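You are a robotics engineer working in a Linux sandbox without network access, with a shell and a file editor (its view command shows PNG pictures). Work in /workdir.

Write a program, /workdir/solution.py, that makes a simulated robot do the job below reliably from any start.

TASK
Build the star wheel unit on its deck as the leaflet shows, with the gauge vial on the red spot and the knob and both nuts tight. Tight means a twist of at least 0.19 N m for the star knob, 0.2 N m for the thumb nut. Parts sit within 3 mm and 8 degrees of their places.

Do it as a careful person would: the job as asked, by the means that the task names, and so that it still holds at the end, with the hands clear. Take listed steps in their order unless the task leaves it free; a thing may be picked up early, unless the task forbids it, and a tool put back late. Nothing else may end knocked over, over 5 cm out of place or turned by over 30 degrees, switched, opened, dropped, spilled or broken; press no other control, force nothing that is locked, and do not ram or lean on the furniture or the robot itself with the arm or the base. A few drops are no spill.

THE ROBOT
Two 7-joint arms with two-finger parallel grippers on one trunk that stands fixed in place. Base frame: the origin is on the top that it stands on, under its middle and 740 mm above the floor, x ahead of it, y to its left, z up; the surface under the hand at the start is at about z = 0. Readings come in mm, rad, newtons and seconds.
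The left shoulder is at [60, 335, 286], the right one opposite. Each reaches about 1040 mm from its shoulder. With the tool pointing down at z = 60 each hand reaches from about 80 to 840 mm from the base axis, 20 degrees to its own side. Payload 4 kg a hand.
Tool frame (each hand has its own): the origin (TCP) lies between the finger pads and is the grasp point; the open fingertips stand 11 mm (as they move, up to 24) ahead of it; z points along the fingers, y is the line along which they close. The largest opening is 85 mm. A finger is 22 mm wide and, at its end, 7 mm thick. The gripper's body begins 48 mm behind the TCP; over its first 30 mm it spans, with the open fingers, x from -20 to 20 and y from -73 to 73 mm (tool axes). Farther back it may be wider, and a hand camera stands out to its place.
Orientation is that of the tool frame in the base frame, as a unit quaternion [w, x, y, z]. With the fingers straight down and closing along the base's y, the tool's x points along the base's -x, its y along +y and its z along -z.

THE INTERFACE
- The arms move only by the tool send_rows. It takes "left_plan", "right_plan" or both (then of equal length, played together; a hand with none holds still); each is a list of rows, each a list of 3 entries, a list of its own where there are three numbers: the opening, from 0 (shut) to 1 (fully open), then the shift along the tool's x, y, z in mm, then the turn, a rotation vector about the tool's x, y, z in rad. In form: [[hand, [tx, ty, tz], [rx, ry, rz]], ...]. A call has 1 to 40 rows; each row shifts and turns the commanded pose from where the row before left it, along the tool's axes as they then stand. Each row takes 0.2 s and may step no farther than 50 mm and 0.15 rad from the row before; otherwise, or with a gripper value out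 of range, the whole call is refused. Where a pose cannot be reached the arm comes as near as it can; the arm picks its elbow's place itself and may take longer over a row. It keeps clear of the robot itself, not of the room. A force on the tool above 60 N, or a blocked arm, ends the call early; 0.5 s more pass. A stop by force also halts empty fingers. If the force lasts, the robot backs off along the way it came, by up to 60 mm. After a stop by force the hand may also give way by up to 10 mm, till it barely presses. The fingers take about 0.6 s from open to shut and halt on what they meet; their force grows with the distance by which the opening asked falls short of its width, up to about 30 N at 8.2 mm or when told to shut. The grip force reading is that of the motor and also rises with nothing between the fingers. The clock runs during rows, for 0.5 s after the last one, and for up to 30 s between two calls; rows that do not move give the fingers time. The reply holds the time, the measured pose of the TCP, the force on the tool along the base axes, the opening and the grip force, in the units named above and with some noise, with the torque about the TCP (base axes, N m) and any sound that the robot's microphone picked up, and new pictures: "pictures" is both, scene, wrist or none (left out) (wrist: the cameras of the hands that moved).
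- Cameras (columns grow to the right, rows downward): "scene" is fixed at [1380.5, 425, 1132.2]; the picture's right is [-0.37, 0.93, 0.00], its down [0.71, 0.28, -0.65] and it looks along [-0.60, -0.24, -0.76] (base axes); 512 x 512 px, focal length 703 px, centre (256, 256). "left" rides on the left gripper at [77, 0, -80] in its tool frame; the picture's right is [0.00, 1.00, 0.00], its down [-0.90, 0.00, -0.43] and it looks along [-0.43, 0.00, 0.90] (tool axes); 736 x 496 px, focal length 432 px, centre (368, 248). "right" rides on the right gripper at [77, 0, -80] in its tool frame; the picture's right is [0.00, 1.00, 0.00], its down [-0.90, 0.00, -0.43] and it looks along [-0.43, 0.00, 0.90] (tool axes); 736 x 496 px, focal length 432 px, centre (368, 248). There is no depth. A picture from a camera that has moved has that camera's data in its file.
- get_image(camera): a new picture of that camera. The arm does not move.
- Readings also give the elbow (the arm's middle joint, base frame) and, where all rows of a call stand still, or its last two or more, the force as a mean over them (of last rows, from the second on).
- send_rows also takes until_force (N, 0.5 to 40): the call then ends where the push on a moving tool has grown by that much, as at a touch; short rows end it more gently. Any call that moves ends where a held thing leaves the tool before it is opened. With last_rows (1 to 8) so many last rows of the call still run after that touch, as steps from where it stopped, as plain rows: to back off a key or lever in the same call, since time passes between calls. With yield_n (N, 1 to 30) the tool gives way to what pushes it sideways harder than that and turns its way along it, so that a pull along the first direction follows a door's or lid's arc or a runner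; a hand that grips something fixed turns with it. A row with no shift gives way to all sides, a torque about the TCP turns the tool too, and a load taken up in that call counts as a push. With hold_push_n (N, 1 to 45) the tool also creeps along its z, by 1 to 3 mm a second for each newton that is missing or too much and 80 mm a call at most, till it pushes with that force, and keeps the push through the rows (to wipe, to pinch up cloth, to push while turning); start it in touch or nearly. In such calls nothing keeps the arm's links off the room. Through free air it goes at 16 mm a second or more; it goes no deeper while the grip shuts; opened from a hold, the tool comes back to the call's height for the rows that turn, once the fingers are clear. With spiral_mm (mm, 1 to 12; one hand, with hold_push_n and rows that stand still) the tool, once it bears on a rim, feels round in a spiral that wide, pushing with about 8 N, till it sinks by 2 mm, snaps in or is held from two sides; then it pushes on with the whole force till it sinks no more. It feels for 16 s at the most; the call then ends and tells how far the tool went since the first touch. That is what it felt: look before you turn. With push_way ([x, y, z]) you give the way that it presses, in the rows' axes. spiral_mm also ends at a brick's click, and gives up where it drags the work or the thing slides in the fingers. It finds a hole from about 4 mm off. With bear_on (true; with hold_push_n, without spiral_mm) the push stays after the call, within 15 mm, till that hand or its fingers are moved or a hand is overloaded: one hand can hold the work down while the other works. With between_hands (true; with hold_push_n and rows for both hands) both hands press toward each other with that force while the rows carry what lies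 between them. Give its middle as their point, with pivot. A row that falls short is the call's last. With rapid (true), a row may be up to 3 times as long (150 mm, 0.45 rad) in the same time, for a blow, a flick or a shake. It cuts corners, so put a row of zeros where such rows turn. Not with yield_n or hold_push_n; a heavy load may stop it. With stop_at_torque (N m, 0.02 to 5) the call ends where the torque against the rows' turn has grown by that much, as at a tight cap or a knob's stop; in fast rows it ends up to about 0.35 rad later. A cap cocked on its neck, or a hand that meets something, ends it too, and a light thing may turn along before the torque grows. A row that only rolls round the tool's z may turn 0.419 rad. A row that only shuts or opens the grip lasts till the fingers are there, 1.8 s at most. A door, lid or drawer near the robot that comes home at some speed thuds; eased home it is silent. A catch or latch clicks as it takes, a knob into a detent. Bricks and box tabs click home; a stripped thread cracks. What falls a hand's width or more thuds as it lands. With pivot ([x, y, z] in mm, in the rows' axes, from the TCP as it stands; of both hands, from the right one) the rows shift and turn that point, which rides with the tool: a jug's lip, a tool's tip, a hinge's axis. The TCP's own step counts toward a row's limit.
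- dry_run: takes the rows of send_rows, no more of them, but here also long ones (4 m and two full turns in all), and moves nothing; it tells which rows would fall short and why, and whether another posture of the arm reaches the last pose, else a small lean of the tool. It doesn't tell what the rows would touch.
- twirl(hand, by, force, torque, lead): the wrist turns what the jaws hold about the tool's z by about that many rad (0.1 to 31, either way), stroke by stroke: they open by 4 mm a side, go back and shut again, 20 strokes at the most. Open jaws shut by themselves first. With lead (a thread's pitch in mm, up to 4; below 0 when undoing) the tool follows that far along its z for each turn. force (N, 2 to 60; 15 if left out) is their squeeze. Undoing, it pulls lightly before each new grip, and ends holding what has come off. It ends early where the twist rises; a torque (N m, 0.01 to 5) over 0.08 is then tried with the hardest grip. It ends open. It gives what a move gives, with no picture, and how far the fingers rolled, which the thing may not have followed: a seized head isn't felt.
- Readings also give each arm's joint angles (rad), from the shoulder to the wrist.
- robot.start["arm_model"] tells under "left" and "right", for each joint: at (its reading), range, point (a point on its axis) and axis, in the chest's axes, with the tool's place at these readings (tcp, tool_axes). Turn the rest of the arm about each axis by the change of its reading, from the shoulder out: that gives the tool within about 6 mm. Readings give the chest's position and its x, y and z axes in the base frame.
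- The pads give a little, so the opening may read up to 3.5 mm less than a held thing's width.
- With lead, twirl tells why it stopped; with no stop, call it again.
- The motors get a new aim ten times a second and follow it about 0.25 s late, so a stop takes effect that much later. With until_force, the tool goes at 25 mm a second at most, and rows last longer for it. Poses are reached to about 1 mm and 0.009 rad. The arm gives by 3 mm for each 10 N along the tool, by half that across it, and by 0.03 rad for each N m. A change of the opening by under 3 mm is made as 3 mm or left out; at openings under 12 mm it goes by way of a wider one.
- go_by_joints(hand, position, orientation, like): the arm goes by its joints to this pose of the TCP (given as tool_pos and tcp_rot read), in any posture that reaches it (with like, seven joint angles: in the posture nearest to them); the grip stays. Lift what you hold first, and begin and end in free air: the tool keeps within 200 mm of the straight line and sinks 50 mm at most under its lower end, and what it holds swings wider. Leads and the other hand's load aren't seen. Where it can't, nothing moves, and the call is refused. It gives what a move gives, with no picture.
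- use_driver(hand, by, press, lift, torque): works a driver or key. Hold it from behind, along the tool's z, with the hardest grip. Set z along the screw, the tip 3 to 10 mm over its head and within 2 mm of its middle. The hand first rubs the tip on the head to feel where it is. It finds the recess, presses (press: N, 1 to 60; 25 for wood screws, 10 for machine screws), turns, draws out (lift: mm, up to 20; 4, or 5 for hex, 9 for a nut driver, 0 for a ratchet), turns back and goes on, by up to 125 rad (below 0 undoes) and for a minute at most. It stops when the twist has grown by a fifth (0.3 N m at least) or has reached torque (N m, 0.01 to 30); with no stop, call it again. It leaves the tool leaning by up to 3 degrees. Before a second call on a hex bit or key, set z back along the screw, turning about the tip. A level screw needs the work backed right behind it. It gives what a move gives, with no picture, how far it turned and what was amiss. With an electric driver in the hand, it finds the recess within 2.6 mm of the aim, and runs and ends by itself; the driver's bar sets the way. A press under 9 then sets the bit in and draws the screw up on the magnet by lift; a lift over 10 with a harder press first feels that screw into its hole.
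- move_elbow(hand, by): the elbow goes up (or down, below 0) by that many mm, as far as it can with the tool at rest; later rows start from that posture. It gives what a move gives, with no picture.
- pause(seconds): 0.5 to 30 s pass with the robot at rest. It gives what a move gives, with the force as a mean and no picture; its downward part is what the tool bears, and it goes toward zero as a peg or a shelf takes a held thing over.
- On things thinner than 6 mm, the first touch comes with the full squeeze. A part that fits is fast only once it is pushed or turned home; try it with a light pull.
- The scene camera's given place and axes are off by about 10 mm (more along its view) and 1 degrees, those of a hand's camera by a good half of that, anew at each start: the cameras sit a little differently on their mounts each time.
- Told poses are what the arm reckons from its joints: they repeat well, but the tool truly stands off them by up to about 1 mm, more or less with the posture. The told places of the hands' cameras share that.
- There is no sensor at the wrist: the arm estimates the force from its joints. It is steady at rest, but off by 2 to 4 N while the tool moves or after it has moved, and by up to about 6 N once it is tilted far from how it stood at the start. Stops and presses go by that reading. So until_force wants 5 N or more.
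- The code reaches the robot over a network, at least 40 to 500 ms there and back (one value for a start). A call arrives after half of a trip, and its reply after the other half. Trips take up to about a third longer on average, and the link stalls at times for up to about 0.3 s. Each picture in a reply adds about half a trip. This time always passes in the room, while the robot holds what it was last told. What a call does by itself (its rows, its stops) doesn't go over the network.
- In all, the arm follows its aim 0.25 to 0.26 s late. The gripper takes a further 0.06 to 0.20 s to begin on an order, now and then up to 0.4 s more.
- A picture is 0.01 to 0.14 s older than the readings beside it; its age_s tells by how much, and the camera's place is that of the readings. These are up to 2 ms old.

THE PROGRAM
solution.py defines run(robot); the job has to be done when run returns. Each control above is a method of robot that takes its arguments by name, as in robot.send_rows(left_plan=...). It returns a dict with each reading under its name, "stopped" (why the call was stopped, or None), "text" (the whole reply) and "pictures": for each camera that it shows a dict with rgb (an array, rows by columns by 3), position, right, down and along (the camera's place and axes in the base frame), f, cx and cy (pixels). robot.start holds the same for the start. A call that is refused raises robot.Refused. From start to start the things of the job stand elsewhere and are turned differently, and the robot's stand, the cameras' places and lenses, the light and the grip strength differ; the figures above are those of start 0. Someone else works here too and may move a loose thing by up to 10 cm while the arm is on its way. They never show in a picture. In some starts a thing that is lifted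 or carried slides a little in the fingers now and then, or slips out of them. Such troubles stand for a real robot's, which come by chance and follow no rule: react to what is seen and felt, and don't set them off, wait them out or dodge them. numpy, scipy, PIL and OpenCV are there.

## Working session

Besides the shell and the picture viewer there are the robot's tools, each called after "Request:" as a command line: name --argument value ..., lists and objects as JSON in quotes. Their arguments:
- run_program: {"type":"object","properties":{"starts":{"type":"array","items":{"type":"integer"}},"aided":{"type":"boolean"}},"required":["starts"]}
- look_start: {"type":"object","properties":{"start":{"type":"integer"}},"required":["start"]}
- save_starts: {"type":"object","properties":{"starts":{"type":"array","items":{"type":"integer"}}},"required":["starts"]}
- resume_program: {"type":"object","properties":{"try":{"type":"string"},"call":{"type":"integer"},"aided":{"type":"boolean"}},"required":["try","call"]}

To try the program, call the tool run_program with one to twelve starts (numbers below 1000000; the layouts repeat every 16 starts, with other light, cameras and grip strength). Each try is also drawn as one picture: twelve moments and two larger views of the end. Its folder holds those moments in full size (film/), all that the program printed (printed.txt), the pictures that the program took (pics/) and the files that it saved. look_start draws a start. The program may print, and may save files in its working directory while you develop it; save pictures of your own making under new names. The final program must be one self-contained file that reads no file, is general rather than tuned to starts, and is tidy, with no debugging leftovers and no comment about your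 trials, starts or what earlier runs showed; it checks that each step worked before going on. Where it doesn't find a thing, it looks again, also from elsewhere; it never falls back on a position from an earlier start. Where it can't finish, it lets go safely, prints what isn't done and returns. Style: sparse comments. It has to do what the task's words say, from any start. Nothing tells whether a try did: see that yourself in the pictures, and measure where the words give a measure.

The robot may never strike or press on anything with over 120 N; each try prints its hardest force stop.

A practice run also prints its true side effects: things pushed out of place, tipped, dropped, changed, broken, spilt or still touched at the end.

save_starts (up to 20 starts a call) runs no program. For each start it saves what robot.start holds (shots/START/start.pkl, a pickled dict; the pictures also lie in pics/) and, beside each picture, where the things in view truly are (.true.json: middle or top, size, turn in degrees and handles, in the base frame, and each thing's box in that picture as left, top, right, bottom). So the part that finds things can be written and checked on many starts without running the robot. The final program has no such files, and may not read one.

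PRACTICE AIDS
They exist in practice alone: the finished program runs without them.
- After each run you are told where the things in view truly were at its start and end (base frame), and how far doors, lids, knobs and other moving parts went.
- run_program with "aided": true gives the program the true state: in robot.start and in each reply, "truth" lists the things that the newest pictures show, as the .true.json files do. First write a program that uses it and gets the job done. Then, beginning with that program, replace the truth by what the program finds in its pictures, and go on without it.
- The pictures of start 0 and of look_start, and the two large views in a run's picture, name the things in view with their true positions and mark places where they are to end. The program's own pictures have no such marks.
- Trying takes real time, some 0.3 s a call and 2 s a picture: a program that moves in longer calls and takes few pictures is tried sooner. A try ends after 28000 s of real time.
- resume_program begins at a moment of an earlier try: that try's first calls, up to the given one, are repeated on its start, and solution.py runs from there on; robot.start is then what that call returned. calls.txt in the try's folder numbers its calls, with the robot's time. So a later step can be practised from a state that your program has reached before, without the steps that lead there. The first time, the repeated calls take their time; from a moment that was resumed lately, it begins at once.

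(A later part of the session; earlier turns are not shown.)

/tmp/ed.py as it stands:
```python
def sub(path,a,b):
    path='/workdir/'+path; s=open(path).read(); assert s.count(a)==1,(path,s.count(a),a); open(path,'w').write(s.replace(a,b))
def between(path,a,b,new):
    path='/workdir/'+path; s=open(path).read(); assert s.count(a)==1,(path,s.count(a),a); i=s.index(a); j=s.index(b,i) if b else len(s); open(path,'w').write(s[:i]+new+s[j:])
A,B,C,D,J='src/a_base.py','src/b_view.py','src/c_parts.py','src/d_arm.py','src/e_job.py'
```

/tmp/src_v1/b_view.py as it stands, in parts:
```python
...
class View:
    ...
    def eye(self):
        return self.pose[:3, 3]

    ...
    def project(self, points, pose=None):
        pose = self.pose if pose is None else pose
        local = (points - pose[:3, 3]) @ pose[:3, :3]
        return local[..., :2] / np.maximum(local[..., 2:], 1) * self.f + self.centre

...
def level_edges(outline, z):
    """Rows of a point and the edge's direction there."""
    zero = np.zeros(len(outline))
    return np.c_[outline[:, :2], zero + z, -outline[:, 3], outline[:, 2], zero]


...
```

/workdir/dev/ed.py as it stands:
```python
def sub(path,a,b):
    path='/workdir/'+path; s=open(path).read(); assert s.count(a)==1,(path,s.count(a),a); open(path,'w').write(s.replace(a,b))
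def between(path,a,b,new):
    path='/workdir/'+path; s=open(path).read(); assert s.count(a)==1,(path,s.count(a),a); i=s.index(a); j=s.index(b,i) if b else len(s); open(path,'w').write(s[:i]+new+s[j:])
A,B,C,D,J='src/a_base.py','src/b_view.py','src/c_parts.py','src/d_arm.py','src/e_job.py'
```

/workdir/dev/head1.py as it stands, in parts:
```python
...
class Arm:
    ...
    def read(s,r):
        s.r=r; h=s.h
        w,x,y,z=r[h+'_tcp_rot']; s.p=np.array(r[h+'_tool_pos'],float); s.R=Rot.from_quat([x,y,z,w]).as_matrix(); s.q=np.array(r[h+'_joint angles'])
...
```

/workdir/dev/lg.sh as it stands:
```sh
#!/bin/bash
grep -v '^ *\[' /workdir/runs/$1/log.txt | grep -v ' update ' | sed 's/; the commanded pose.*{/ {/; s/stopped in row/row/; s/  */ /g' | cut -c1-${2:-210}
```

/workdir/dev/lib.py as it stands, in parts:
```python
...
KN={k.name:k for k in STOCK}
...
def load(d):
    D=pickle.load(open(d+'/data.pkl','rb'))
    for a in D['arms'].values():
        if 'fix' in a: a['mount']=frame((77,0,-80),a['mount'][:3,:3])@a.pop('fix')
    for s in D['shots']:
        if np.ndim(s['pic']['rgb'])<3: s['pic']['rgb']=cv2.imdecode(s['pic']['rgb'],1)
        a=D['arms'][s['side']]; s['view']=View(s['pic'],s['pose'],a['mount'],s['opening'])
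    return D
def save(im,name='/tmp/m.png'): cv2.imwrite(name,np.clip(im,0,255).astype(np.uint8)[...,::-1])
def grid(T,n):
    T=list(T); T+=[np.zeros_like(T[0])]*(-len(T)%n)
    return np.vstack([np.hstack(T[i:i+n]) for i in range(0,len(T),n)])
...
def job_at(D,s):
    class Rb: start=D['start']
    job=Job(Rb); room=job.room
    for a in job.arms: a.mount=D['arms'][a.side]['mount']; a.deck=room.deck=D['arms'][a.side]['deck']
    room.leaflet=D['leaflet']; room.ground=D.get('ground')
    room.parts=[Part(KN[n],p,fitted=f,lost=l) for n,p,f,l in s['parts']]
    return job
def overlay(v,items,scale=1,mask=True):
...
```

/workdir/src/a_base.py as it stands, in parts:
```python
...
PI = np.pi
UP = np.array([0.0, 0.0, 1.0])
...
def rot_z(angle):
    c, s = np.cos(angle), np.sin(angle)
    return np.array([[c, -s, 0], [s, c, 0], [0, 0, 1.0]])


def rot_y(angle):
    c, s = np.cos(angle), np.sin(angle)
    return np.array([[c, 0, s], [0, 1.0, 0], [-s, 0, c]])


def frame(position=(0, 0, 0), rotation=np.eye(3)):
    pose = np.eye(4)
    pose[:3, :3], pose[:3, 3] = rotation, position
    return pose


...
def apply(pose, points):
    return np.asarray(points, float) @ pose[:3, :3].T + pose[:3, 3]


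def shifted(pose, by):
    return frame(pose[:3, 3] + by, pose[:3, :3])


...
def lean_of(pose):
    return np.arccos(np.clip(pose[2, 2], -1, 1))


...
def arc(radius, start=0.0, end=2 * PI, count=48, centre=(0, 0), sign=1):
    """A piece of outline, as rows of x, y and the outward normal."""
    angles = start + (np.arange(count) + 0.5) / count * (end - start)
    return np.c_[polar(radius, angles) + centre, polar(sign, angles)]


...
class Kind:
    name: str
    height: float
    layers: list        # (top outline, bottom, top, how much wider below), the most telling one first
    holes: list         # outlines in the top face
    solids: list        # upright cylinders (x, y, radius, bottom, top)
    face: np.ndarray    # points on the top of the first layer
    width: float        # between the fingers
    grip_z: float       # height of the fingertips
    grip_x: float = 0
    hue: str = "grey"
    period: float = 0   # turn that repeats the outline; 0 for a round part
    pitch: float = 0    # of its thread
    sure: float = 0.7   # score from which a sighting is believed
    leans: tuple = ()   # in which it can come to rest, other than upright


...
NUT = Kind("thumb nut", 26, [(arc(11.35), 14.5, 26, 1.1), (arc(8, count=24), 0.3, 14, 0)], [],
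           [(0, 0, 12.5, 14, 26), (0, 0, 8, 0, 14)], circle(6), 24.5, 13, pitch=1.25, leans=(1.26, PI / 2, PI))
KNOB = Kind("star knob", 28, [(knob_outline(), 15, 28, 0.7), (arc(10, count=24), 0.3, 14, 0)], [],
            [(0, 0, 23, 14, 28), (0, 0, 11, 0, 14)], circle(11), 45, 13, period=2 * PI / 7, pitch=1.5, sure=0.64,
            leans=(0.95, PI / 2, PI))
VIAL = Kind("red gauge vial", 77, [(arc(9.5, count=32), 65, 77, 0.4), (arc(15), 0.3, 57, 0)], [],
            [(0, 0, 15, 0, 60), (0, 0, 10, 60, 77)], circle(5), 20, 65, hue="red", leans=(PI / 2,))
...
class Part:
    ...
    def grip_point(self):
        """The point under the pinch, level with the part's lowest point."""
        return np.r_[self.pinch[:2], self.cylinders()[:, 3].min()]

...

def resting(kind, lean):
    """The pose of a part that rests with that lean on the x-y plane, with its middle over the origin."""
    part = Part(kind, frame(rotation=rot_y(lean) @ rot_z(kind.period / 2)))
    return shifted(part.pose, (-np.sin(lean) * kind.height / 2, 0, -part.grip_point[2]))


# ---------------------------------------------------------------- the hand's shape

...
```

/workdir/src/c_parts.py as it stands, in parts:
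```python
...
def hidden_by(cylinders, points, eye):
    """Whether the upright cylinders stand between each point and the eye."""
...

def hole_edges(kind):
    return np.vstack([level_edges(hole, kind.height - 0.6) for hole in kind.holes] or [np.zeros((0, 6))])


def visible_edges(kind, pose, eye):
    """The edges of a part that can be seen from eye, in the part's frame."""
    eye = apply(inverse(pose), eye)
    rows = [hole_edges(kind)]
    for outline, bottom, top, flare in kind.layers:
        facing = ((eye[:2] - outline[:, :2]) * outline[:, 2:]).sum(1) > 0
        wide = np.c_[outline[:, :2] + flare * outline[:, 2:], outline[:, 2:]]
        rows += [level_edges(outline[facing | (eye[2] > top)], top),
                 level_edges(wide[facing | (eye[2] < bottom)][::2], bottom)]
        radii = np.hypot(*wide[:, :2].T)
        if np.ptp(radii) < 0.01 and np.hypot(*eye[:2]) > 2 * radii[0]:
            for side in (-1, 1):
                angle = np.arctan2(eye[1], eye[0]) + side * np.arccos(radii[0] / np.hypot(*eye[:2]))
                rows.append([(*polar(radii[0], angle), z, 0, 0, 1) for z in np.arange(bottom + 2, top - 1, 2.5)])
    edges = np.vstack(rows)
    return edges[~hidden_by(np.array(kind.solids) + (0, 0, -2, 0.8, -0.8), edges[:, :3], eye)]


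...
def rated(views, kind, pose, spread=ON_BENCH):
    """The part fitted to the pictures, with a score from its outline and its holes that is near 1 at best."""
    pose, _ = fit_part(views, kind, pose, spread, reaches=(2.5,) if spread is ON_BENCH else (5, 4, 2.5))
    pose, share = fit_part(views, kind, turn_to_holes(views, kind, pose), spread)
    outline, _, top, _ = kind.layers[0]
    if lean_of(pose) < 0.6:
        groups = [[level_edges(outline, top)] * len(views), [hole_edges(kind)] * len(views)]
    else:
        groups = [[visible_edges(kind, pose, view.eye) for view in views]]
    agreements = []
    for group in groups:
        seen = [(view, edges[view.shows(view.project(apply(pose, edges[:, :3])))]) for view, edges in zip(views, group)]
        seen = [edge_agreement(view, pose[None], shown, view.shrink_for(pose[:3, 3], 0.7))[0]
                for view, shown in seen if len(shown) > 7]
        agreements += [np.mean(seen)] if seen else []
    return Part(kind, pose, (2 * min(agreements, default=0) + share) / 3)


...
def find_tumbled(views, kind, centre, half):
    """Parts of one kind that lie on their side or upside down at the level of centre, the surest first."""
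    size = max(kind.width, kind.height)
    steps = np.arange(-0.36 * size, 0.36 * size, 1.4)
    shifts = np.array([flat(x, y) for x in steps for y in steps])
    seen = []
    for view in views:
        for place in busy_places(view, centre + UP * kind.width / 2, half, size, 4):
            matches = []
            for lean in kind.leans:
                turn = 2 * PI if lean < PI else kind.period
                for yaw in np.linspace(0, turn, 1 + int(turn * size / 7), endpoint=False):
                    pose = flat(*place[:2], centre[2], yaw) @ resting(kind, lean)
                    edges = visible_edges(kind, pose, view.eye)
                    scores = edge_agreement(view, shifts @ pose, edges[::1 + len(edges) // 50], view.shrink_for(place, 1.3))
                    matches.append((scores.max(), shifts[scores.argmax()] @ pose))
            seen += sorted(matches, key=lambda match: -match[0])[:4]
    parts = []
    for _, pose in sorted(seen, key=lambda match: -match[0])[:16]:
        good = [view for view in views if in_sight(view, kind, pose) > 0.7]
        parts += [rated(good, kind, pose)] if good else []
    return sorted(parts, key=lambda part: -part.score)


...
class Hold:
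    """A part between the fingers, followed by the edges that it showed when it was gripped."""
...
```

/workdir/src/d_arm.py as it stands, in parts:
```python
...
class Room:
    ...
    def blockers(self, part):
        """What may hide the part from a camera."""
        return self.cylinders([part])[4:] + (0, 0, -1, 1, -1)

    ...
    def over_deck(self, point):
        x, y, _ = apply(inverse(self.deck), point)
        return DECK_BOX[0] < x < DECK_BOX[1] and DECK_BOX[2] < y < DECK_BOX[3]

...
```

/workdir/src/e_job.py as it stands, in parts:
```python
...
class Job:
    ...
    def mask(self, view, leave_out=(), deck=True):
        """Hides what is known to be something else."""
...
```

```bash
cd /workdir; for s in 73 77 66 68 72; do echo == $s; grep -v '^ *\[' runs/027_start$s/log.txt | sed 's/  */ /g' | grep -A3 -i "vial" | grep -v "take_stock\|disc" | cut -c1-215; done | head -90
```

```text
== 73
 239.6 #113 choose -> left bronze collar head -0.76 tilt -0.50 spare 16 cost 1.85 
 263.7 #116 close_look left bronze collar [273.21 125.01 4.66] -0 TRUE [273.0, 125.0, 5.0] yaw 132.0 tilt 0 -> 1.03 
 268.2 #121 close_look left bronze collar [273.12 125.25 4.65] 0 TRUE [273.0, 125.0, 5.0] yaw 132.0 tilt 0 -> 0.25 
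--
1177.8 #455 choose -> left red gauge vial head -0.37 tilt 0.97 spare 16 cost 2.61 
1183.4 #457 close_look left red gauge vial [979.25 -27.87 38.12] 0 TRUE [979.0, -27.0, 39.0] yaw -107.0 tilt 0 -> 0.48 
1187.8 #462 close_look left red gauge vial [979.19 -27.95 38.11] 0 TRUE [979.0, -27.0, 39.0] yaw -107.0 tilt 0 -> 0.10 
1202.3 #474 fetch left red gauge vial head -0.37 tilt 0.97 spare 16 cost 2.61 -> open 20.5 grip 33 f [-0.2 -0.9 0.8] change [0. 0. 0.] [0. 0. 0.] at [978.93 -27.83 77.38] TRUE [979.0, -28.0, 78.0] yaw -107.0 tilt 0
1208.8 #476 update -> 0.00 
1208.8 #476 check_hold !! the red gauge vial can't be made out in the fingers
1208.8 #476 lower !! the red gauge vial can't be made out in the fingers
1208.8 #476 place !! the red gauge vial can't be made out in the fingers
1208.8 #476 put_aside: left
1216.4 #480 update -> 0.00 
1216.4 #480 check_hold left seat[220. 0. -12.] [599.87 220. 0.23] -> open 20.1 grip 33 f [0.94 1.94 1.2 ] change [0. 0. 0.] [0. 0. 0.] at [599.17 218.57 61.43] TRUE [599.0, 218.0, 62.0] yaw 8.0 tilt 0
--
1225.4 #488 choose -> left red gauge vial head -0.20 tilt 0.00 spare 16 cost 0.00 
1230.8 #490 close_look left red gauge vial [597.92 219.77 38.68] 112 TRUE [598.0, 220.0, 39.0] yaw 7.0 tilt 0 -> 1.95 
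1232.8 #492 close_look left red gauge vial [597.79 219.71 38.63] 112 TRUE [598.0, 220.0, 39.0] yaw 7.0 tilt 0 -> 0.14 
1244.0 #502 fetch left red gauge vial head -0.20 tilt 0.00 spare 16 cost 0.00 -> open 20.5 grip 33 f [ 0.2 -0.8 0.7] change [0. 0. 0.] [0. 0. 0.] at [597.69 220.16 78.32] TRUE [598.0, 220.0, 78.0] yaw 7.0 tilt 0
1251.7 #507 update -> 0.92 
1251.7 #507 check_hold left seat[64. 0. 0.] [600.07 63.7 12.23] -> open 20.5 grip 33 f [ 1. -0.93 -0.76] change [-0.01 0.02 -0.02] [-0. -0.02 0. ] at [599.79 63.56 117.19] TRUE [600.0, 63.0, 117.0] yaw -11.0 tilt 0
1265.7 #518 lower left seat[64. 0. 0.] [600.07 63.7 12.23] -> open 20.5 grip 33 f [1.3 0. 3.5] change [-0.01 0.02 -0.02] [-0. -0.02 0. ] at [600.29 63.66 50.49] TRUE [601.0, 63.0, 51.0] yaw -11.0 tilt 0
1271.4 #522 confirm left red gauge vial [600.07 63.7 50.73] 94 TRUE [600.0, 64.0, 51.0] yaw -11.0 tilt 0 -> 
== 77
 234.8 #99 choose -> right bronze collar head -0.44 tilt 0.50 spare 16 cost 1.81 
 257.8 #102 close_look right bronze collar [374.33 37.91 5.14] 0 TRUE [374.0, 38.0, 5.0] yaw -163.0 tilt 0 -> 0.79 
 262.4 #107 close_look right bronze collar [374.38 37.65 5.09] 1 TRUE [374.0, 38.0, 5.0] yaw -163.0 tilt 0 -> 0.27 
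--
1260.9 #471 choose -> left red gauge vial head -0.45 tilt 0.70 spare 16 cost 1.76 
1270.1 #475 close_look left red gauge vial [879.1 -61.36 38.74] 1 TRUE [879.0, -62.0, 39.0] yaw 118.0 tilt 0 -> 0.62 
1274.8 #480 close_look left red gauge vial [879.02 -61.49 38.72] 1 TRUE [879.0, -62.0, 39.0] yaw 118.0 tilt 0 -> 0.16 
1283.7 #487 fetch left red gauge vial head -0.45 tilt 0.70 spare 16 cost 1.76 -> open 20.0 grip 26 f [-1.5 1. -3.4] change [0. 0. 0.] [0. 0. 0.] at [878.04 -61.16 79.42] TRUE [879.0, -62.0, 79.0] yaw 118.0 tilt 0
1289.2 #489 update -> 0.94 
1289.2 #489 check_hold left seat[64. 0. 0.] [600.36 63.81 12.45] -> open 20.0 grip 26 f [-2.29 1.54 -1.62] change [ 0.15 -0.04 0.01] [-0.01 -0.08 -0. ] at [599.32 63.05 116.26] TRUE [600.0, 63.0, 116.0] yaw 173.0 ti
1301.5 #498 lower left seat[64. 0. 0.] [600.36 63.81 12.45] -> open 20.0 grip 26 f [-4.1 1.8 4.5] change [ 0.15 -0.04 0.01] [-0.01 -0.08 -0. ] at [601.22 64.47 50.96] TRUE [602.0, 65.0, 51.0] yaw 173.0 tilt 0
1306.9 #502 confirm left red gauge vial [600.36 63.81 50.95] 56 TRUE [602.0, 65.0, 51.0] yaw 173.0 tilt 0 -> 
== 66
 152.2 #78 choose -> right bronze collar head 1.65 tilt 0.50 spare 16 cost 1.57 
 186.7 #81 close_look right bronze collar [346.49 274.12 5.24] 0 TRUE [346.0, 273.0, 5.0] yaw 158.0 tilt 0 -> 1.88 
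 190.5 #86 close_look right bronze collar [346.23 274.3 5.19] 1 TRUE [346.0, 273.0, 5.0] yaw 158.0 tilt 0 -> 0.32 
--
1095.4 #458 choose -> left red gauge vial head -0.27 tilt 0.26 spare 16 cost 0.42 
1099.4 #460 close_look left red gauge vial [778.23 128.02 38.76] 1 TRUE [777.0, 127.0, 39.0] yaw 112.0 tilt 0 -> 0.35 
1103.3 #465 close_look left red gauge vial [778.44 128.29 38.72] 1 TRUE [777.0, 127.0, 39.0] yaw 112.0 tilt 0 -> 0.36 
1113.7 #475 fetch left red gauge vial head -0.27 tilt 0.26 spare 16 cost 0.42 -> open 20.1 grip 33 f [ 0.2 -0.8 -2.2] change [0. 0. 0.] [0. 0. 0.] at [777.83 129.15 78.5 ] TRUE [777.0, 128.0, 79.0] yaw 112.0 tilt 0
1117.8 #477 update -> 0.94 
1117.8 #477 check_hold left seat[64. 0. 0.] [600.8 64.21 11.69] -> open 20.1 grip 33 f [ 0.23 -0.55 -3.24] change [-0.03 -0.02 -0.08] [-0.03 0.02 -0. ] at [601.01 64.59 115.94] TRUE [600.0, 64.0, 116.0] yaw 98.0 til
1129.0 #487 lower left seat[64. 0. 0.] [600.8 64.21 11.69] -> open 20.1 grip 34 f [ 0.4 -0.8 1.1] change [-0.03 -0.02 -0.08] [-0.03 0.02 -0. ] at [601.51 63.69 50.44] TRUE [601.0, 63.0, 51.0] yaw 98.0 tilt 0
1134.0 #491 confirm left red gauge vial [600.8 64.21 50.19] -13 TRUE [601.0, 64.0, 51.0] yaw 97.0 tilt 0 -> 
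== 68
 166.8 #90 choose -> right bronze collar head 0.24 tilt 0.50 spare 16 cost 1.70 
 201.4 #94 close_look right bronze collar [380.78 200.18 4.95] 0 TRUE [381.0, 201.0, 5.0] yaw -42.0 tilt 0 -> 0.47 
 204.9 #98 close_look right bronze collar [380.78 200.17 4.9 ] 1 TRUE [381.0, 201.0, 5.0] yaw -42.0 tilt 0 -> 0.05 
--
1095.9 #425 choose -> left red gauge vial head -0.52 tilt 0.85 spare 16 cost 2.12 
1102.8 #427 close_look left red gauge vial [ 883.86 -138.68 38.47] 0 TRUE [884.0, -138.0, 39.0] yaw -5.0 tilt 0 -> 0.77 
1105.6 #430 close_look left red gauge vial [ 883.83 -138.46 38.47] 1 TRUE [884.0, -138.0, 39.0] yaw -5.0 tilt 0 -> 0.22 
1118.4 #442 fetch left red gauge vial head -0.52 tilt 0.85 spare 16 cost 2.12 -> open 20.3 grip 41 f [-0.7 -2.1 -0.4] change [0. 0. 0.] [0. 0. 0.] at [ 884.29 -137.91 78.54] TRUE [883.0, -138.0, 79.0] yaw -5.0 tilt 
1124.9 #444 update -> 1.00 
1124.9 #444 check_hold left seat[64. 0. 0.] [550.86 63.7 12.13] -> open 20.3 grip 41 f [ 2.19 -0.78 -2.68] change [-0.05 -0.04 -0.01] [-0.01 0.02 0. ] at [550.35 64.53 116.04] TRUE [550.0, 65.0, 116.0] yaw -95.0 til
1138.0 #455 lower left seat[64. 0. 0.] [550.86 63.7 12.13] -> open 20.3 grip 41 f [0.5 0.5 2.2] change [-0.05 -0.04 -0.01] [-0.01 0.02 0. ] at [550.97 64.08 50.55] TRUE [551.0, 65.0, 51.0] yaw -95.0 tilt 0
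1143.2 #459 confirm left red gauge vial [550.86 63.7 50.63] -90 TRUE [551.0, 65.0, 51.0] yaw -95.0 tilt 0 -> 
== 72
 158.7 #60 choose -> right bronze collar head -0.42 tilt 0.50 spare 16 cost 1.76 
 196.1 #66 close_look right bronze collar [490.19 -20.74 5.21] 0 TRUE [489.0, -21.0, 5.0] yaw 163.0 tilt 0 -> 0.55 
 201.9 #71 close_look right bronze collar [490.07 -20.73 5.16] 1 TRUE [489.0, -21.0, 5.0] yaw 163.0 tilt 0 -> 0.13 
--
1251.6 #439 choose -> left red gauge vial head 0.38 tilt 0.00 spare 16 cost 0.00 
1262.6 #442 close_look left red gauge vial [403.16 466.27 38.76] 1 TRUE [404.0, 466.0, 39.0] yaw 75.0 tilt 0 -> 0.36 
1268.4 #447 close_look left red gauge vial [403.04 466.46 38.7 ] 2 TRUE [404.0, 466.0, 39.0] yaw 75.0 tilt 0 -> 0.23 
1284.2 #459 fetch left red gauge vial head 0.38 tilt 0.00 spare 16 cost 0.00 -> open 20.0 grip 31 f [ 0.2 0.3 -1.4] change [0. 0. 0.] [0. 0. 0.] at [401.43 465.77 79.5 ] TRUE [403.0, 466.0, 80.0] yaw 75.0 tilt 0
1291.0 #461 update -> 0.94 
1291.0 #461 check_hold left seat[64. 0. 0.] [286.24 50.17 12.58] -> open 20.0 grip 31 f [ 1.15 1.23 -2.29] change [ 0.02 -0.01 -0.04] [-0.04 -0.04 -0. ] at [287.26 50.34 116.65] TRUE [288.0, 49.0, 117.0] yaw 8.0 til
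1307.1 #472 lower left seat[64. 0. 0.] [286.24 50.17 12.58] -> open 20.0 grip 31 f [-2.4 1.7 4. ] change [ 0.02 -0.01 -0.04] [-0.04 -0.04 -0. ] at [286.05 50.06 50.35] TRUE [287.0, 49.0, 51.0] yaw 8.0 tilt 1
1313.4 #476 confirm left red gauge vial [286.24 50.17 51.08] -65 TRUE [286.0, 49.0, 51.0] yaw 8.0 tilt 0 -> 
```

```bash
cd /workdir; dev/lg.sh 027_start66 220 | grep -B6 -A4 "missed" | cut -c1-220; cat > /tmp/t.py <<'EOF'
exec(open('/workdir/dev/lib.py').read())
D=load('/workdir/runs/027_start73'); S=[s for s in D['shots'] if 470<=s['call']<=476]
T=[]
for s in S:
    v=s['view']; print(s['tag'],s['call'],s['held'] is not None)
    job=job_at(D,s); p=[q for q in job.room.parts if q.kind is VIAL][0]
    if s['held'] is None: h=Hold(v,p); print(len(h.edges)); pose=v.tool@h.pose
    else: pose=v.tool@s['held'][1]; e=h.edges; print(hidden_by(job.room.blockers(p),apply(pose,e[:,:3]),v.eye).sum())
    T.append(overlay(v,[(VIAL,pose,(0,255,0))]))
save(np.hstack(T))
EOF
python3 /tmp/t.py
```

```text
1117.8 #477 check_hold left seat[64. 0. 0.] [600.8 64.21 11.69] -> open 20.1 grip 33 f [ 0.23 -0.55 -3.24] change [-0.03 -0.02 -0.08] [-0.03 0.02 -0. ] at [601.01 64.59 115.94] TRUE [600.0, 64.0, 116.0] yaw 98.0 tilt 0
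1129.0 #487 lower left seat[64. 0. 0.] [600.8 64.21 11.69] -> open 20.1 grip 34 f [ 0.4 -0.8 1.1] change [-0.03 -0.02 -0.08] [-0.03 0.02 -0. ] at [601.51 63.69 50.44] TRUE [601.0, 63.0, 51.0] yaw 98.0 tilt 0
1134.0 #491 confirm left red gauge vial [600.8 64.21 50.19] -13 TRUE [601.0, 64.0, 51.0] yaw 97.0 tilt 0 -> 
1134.0 #491 choose -> left clamp disc head -1.56 tilt 0.00 spare 16 cost 0.06 
1139.0 #493 close_look left clamp disc [ 513.93 -115.99 5.23] 0 TRUE [513.0, -115.0, 5.0] yaw -26.0 tilt 0 -> 2.52 
1142.9 #498 close_look left clamp disc [ 513.99 -115.98 5.19] 0 TRUE [513.0, -115.0, 5.0] yaw -26.0 tilt 0 -> 0.08 
1152.5 #507 fetch !! the clamp disc was missed
1152.5 #507 seek: clamp disc [ 513.99 -115.98 5. ] 0 TRUE [460.0, -140.0, 5.0] yaw -29.0 tilt 0
1162.5 #510 seek clamp disc [ 461.08 -140.04 5. ] 0 TRUE [460.0, -140.0, 5.0] yaw -29.0 tilt 0 -> 
1162.5 #510 choose -> left clamp disc head -0.86 tilt 0.00 spare 16 cost 0.00 
1174.3 #514 close_look left clamp disc [ 460.97 -140.83 4.95] 0 TRUE [460.0, -140.0, 5.0] yaw -29.0 tilt 0 -> 0.80 
fetch 473 False
15
place/lower/check_hold 476 True
0
```

View /tmp/m.png

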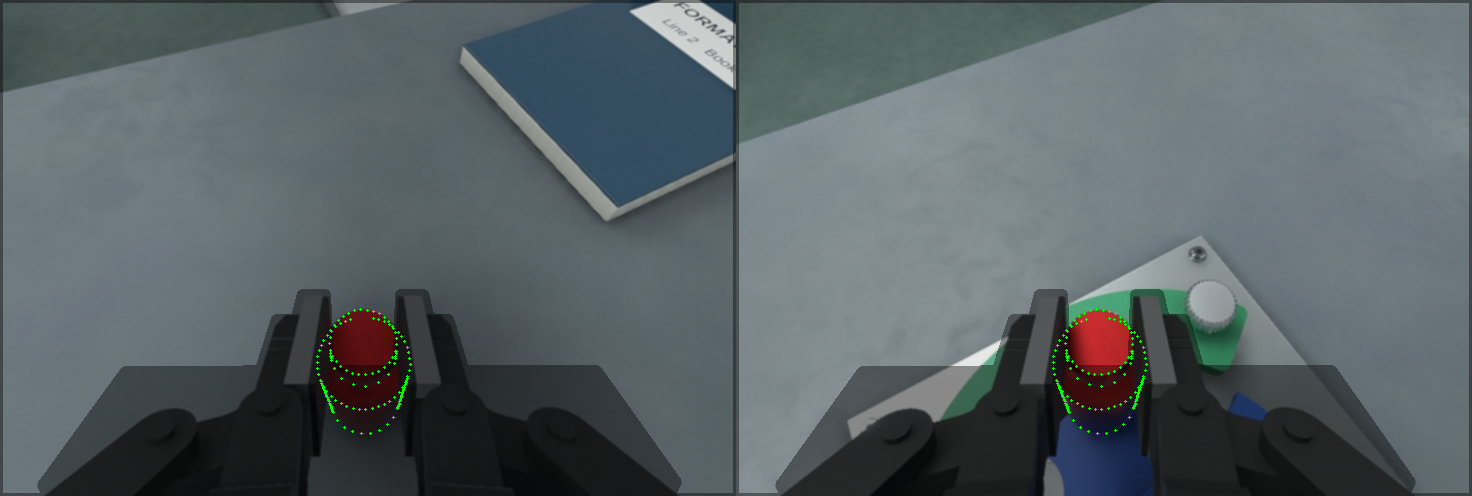

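```bash
cd /workdir; cat > /tmp/t.py <<'EOF'
exec(open('/workdir/dev/lib.py').read())
D=load('/workdir/runs/027_start67'); S=[s for s in D['shots'] if 425<s['call']<=480]
T=[]
for s in S[:12]:
    v=s['view']; t=min([t for t in s['truth'] if t['name']=='thumb nut'],key=lambda t:np.linalg.norm(np.array(t['centre'])-(473,-186,13)))
    c=np.array(t['centre']); d=np.linalg.norm(c-v.eye); print(s['tag'],s['call'],c,t['tilt'],round(d))
    k=d/432*5; M=np.array([[k,0,0],[0,k,0]]); M[:,2]=125-k*v.project(c)
    T.append(cv2.warpAffine(np.asarray(s['pic']['rgb']),M,(250,250),flags=cv2.INTER_CUBIC))
save(grid(T,6))
EOF
python3 /tmp/t.py
```

```text
seek 431 [ 473. -186.   13.] 180 313
fetch/close_look 435 [ 473. -186.   13.] 180 148
fetch/close_look 440 [ 473. -186.   13.] 180 151
seek 458 [ 473. -186.   13.] 180 309
fetch/close_look 462 [ 473. -186.   13.] 180 147
fetch/close_look 467 [ 473. -186.   13.] 180 152
```

View /tmp/m.png

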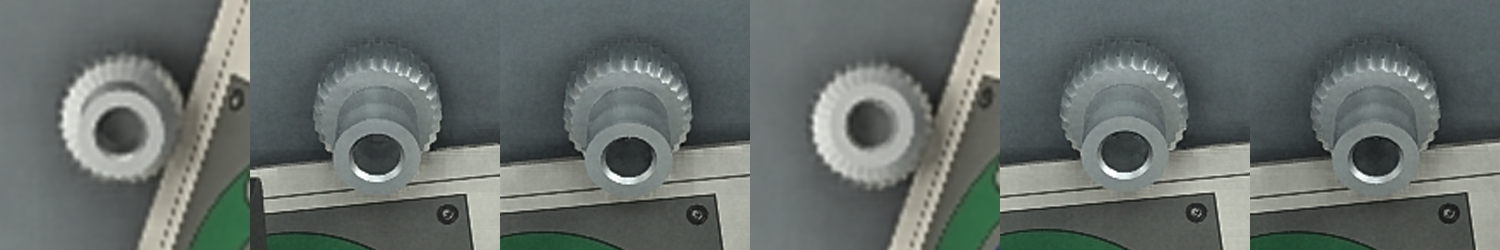

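```bash
cd /workdir; cp -r src /tmp/src_v2; cat > /tmp/e2.py <<'EOF'
exec(open('/workdir/dev/ed.py').read())
sub(A,"    pitch: float = 0    # of its thread\n","    pitch: float = 0    # of its thread\n    bore: float = 0     # radius of the thread's mouth underneath\n")
sub(A,"24.5, 13, pitch=1.25, leans=(1.26, PI / 2, PI))","24.5, 13, pitch=1.25, bore=4.6,\n           leans=(1.26, PI / 2, PI))")
sub(A,"period=2 * PI / 7, pitch=1.5, sure=0.64,\n            leans","period=2 * PI / 7, pitch=1.5, bore=5.6,\n            sure=0.64, leans")
sub(A,"[(arc(9.5, count=32), 65, 77, 0.4)","[(arc(9.5, count=56), 65, 77, 0.4)")
between(A,"def resting(kind, lean):","# ---------------------------------------------------------------- the hand's shape",'''def resting(kind, lean, spin):
    """The pose of a part that rests on the x-y plane with its middle over the origin, leaning toward x."""
    part = Part(kind, frame(rotation=rot_y(lean) @ rot_z(spin)))
    return shifted(part.pose, -np.r_[apply(part.pose, (kind.grip_x, 0, kind.height / 2))[:2], part.grip_point[2]])


''')
sub(C,"@ resting(kind, lean)","@ resting(kind, lean, kind.period / 2)")
between(C,"def hole_edges(kind):","def visible_edges",'''def hole_edges(kind, from_below=False):
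    if from_below:
        return level_edges(arc(kind.bore, count=24 * (kind.bore > 0)), 0.2)
    return np.vstack([level_edges(hole, kind.height - 0.6) for hole in kind.holes] or [np.zeros((0, 6))])


''')
sub(C,"    rows = [hole_edges(kind)]\n","    rows = [hole_edges(kind, eye[2] < -20)]\n")
sub(C,'''        groups = [[visible_edges(kind, pose, view.eye) for view in views]]
''','''        groups = [[visible_edges(kind, pose, view.eye) for view in views]]
        groups += [[hole_edges(kind, True)] * len(views)] * int(lean_of(pose) > 2.6)
''')
EOF
python3 /tmp/e2.py; cat > dev/t_tumble.py <<'EOF'
exec(open('/workdir/dev/lib.py').read())
T=[]
for r,name in (('027_start67','thumb nut'),('023_start48','steel sleeve'),('023_start49','thumb nut'),('023_start51','thumb nut'),('023_start62','thumb nut'),('023_start63','thumb nut'),('023_start57','thumb nut')):
    D=load('/workdir/runs/'+r); k=KN[name]
    S=[s for s in D['shots'] if s['tag']=='seek' and any(q[3] and q[0]==name for q in s['parts'])][:3]
    if not S: continue
    job=job_at(D,S[0]); near=[p for p in job.room.parts if p.lost][0].grip_point; near[2]=job.room.deck[2,3]-12
    t=min([t for t in S[-1]['truth'] if t['name']==name],key=lambda t:np.linalg.norm(t['centre']-near)); print(r,name,t['centre'],t['tilt'],len(S))
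    for n in range(1,len(S)+1):
        V=[s['view'] for s in S[:n]]; t0=time.time(); out=[]
        for lvl in (0,12):
            M=[job.mask(v,deck=not lvl) for v in V]
            for f in (find_parts,find_tumbled):
                P=[p for p in f(M,k,near+lvl*UP,150) if job.room.over_deck(p.grip_point)==bool(lvl)]
                out+=P[:2]
        out.sort(key=lambda p:-p.score)
        print('  ',n,'%.1fs'%(time.time()-t0),' | '.join('%.2f %s %.0f'%(p.score,apply(p.pose,(0,0,k.height/2)).round(),np.degrees(lean_of(p.pose))) for p in out[:5]))
    for v in (V*3)[:3]:
        im=overlay(v,[(k,out[0].pose,(255,0,0))],3); c=(v.project(np.array(t['centre']))*3).astype(int); im=cv2.copyMakeBorder(im,110,110,110,110,0); T.append(im[c[1]:c[1]+220,c[0]:c[0]+220])
save(grid([x for x in T if x.shape==(220,220,3)],6))
EOF
python3 dev/t_tumble.py
```

```text
027_start67 thumb nut [472.0, -186.0, 13.0] 180 3
   1 1.1s 0.80 [ 474. -185.   13.] 180 | 0.79 [ 476. -184.   13.] 0 | 0.56 [447. -84.  23.] 72 | 0.44 [447. -86.  23.] 72 | 0.42 [ 469. -187.   11.] 72
   2 2.1s 0.79 [ 473. -185.   13.] 180 | 0.79 [ 473. -185.   13.] 180 | 0.63 [ 476. -184.   13.] 0 | 0.43 [447. -84.  23.] 72 | 0.38 [605. -79.  25.] 0
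   3 3.0s 0.76 [ 473. -185.   13.] 180 | 0.76 [ 473. -185.   13.] 180 | 0.63 [ 473. -185.   13.] 0 | 0.39 [449. -84.  23.] 72 | 0.38 [605. -79.  25.] 0
023_start48 steel sleeve [652.0, -134.0, 10.0] 90 3
   1 0.5s 0.67 [ 649. -137.   10.] 90 | 0.66 [ 649. -138.   10.] 90 | 0.52 [496. -80.  22.] 90 | 0.51 [702. -80.  22.] 90 | 0.38 [494. -77.  23.] 0
   2 1.0s 0.63 [ 652. -138.   10.] 90 | 0.62 [ 652. -138.   10.] 90 | 0.53 [703. -80.  22.] 90 | 0.53 [703. -80.  22.] 90 | 0.39 [494. -77.  23.] 0
   3 1.6s 0.63 [ 650. -134.   10.] 90 | 0.63 [ 650. -134.   10.] 90 | 0.53 [702. -80.  22.] 90 | 0.52 [497. -80.  22.] 90 | 0.39 [494. -77.  23.] 0
023_start49 thumb nut [448.0, 105.0, 25.0] 180 3
   1 1.1s 0.67 [447. 105.  26.] 180 | 0.61 [449. 103.  26.] 0 | 0.49 [444. 105.  24.] 72 | 0.35 [441. -60.  26.] 0 | 0.29 [425. -60.  12.] 72
   2 2.2s 0.65 [450. 103.  26.] 0 | 0.60 [447. 105.  26.] 180 | 0.57 [447. 105.  26.] 180 | 0.35 [441. -60.  26.] 0 | 0.28 [343.   4.  12.] 72
   3 3.3s 0.60 [450. 103.  26.] 0 | 0.59 [447. 105.  26.] 180 | 0.57 [447. 105.  26.] 180 | 0.36 [441. -60.  26.] 0 | 0.35 [321.  -1.  13.] 90
023_start51 thumb nut [570.0, 116.0, 24.0] 72 3
   1 1.2s 0.62 [569. 116.  24.] 72 | 0.45 [420. -75.  24.] 72 | 0.40 [609. -65.  26.] 0 | 0.35 [619. 112.  12.] 72 | 0.35 [578. 110.  26.] 0
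   2 2.3s 0.62 [569. 116.  24.] 72 | 0.62 [569. 116.  24.] 72 | 0.38 [609. -63.  26.] 0 | 0.36 [613. 118.  26.] 0 | 0.26 [639. 118.  13.] 90
   3 3.4s 0.58 [569. 116.  24.] 72 | 0.58 [569. 116.  24.] 72 | 0.39 [619. 113.  12.] 72 | 0.36 [613. 118.  26.] 0 | 0.35 [609. -63.  26.] 0
023_start62 thumb nut [556.0, 44.0, 25.0] 180 3
   1 1.1s 0.46 [558.  43.  25.] 180 | 0.39 [540. -74.  24.] 72 | 0.34 [492. -59.  25.] 0 | 0.29 [518. -64.  25.] 0 | 0.21 [458. -38.  13.] 90
   2 2.5s 0.56 [558.  43.  25.] 180 | 0.56 [558.  43.  25.] 180 | 0.39 [492. -62.  25.] 0 | 0.29 [518. -64.  25.] 0 | 0.22 [458. -39.  13.] 90
   3 3.4s 0.62 [558.  43.  25.] 180 | 0.61 [558.  43.  25.] 180 | 0.39 [373. -17.  12.] 72 | 0.38 [492. -65.  25.] 0 | 0.29 [519. -65.  25.] 0
023_start63 thumb nut [440.0, -148.0, 13.0] 0 1
   1 1.1s 0.93 [ 441. -148.   13.] 0 | 0.39 [425. -64.  25.] 180 | 0.37 [ 433. -152.   12.] 72 | 0.35 [ 433. -151.   12.] 72 | 0.35 [304. -17.  25.] 180
023_start57 thumb nut [522.0, -137.0, 13.0] 0 3
   1 1.2s 0.39 [563. -76.  24.] 72 | 0.39 [534. -76.  24.] 72 | 0.28 [491. -63.  25.] 0 | 0.26 [492. 126.  25.] 0 | 0.19 [460. -19.  13.] 90
   2 2.4s 0.40 [562. -76.  24.] 72 | 0.38 [537. -76.  24.] 72 | 0.28 [491. -63.  25.] 0 | 0.25 [518. -66.  25.] 0 | 0.23 [476. -34.  12.] 72
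   3 3.7s 0.40 [562. -76.  24.] 72 | 0.39 [526. -76.  24.] 72 | 0.32 [491. -63.  25.] 0 | 0.25 [518. -66.  25.] 0 | 0.20 [476. -34.  12.] 72
```

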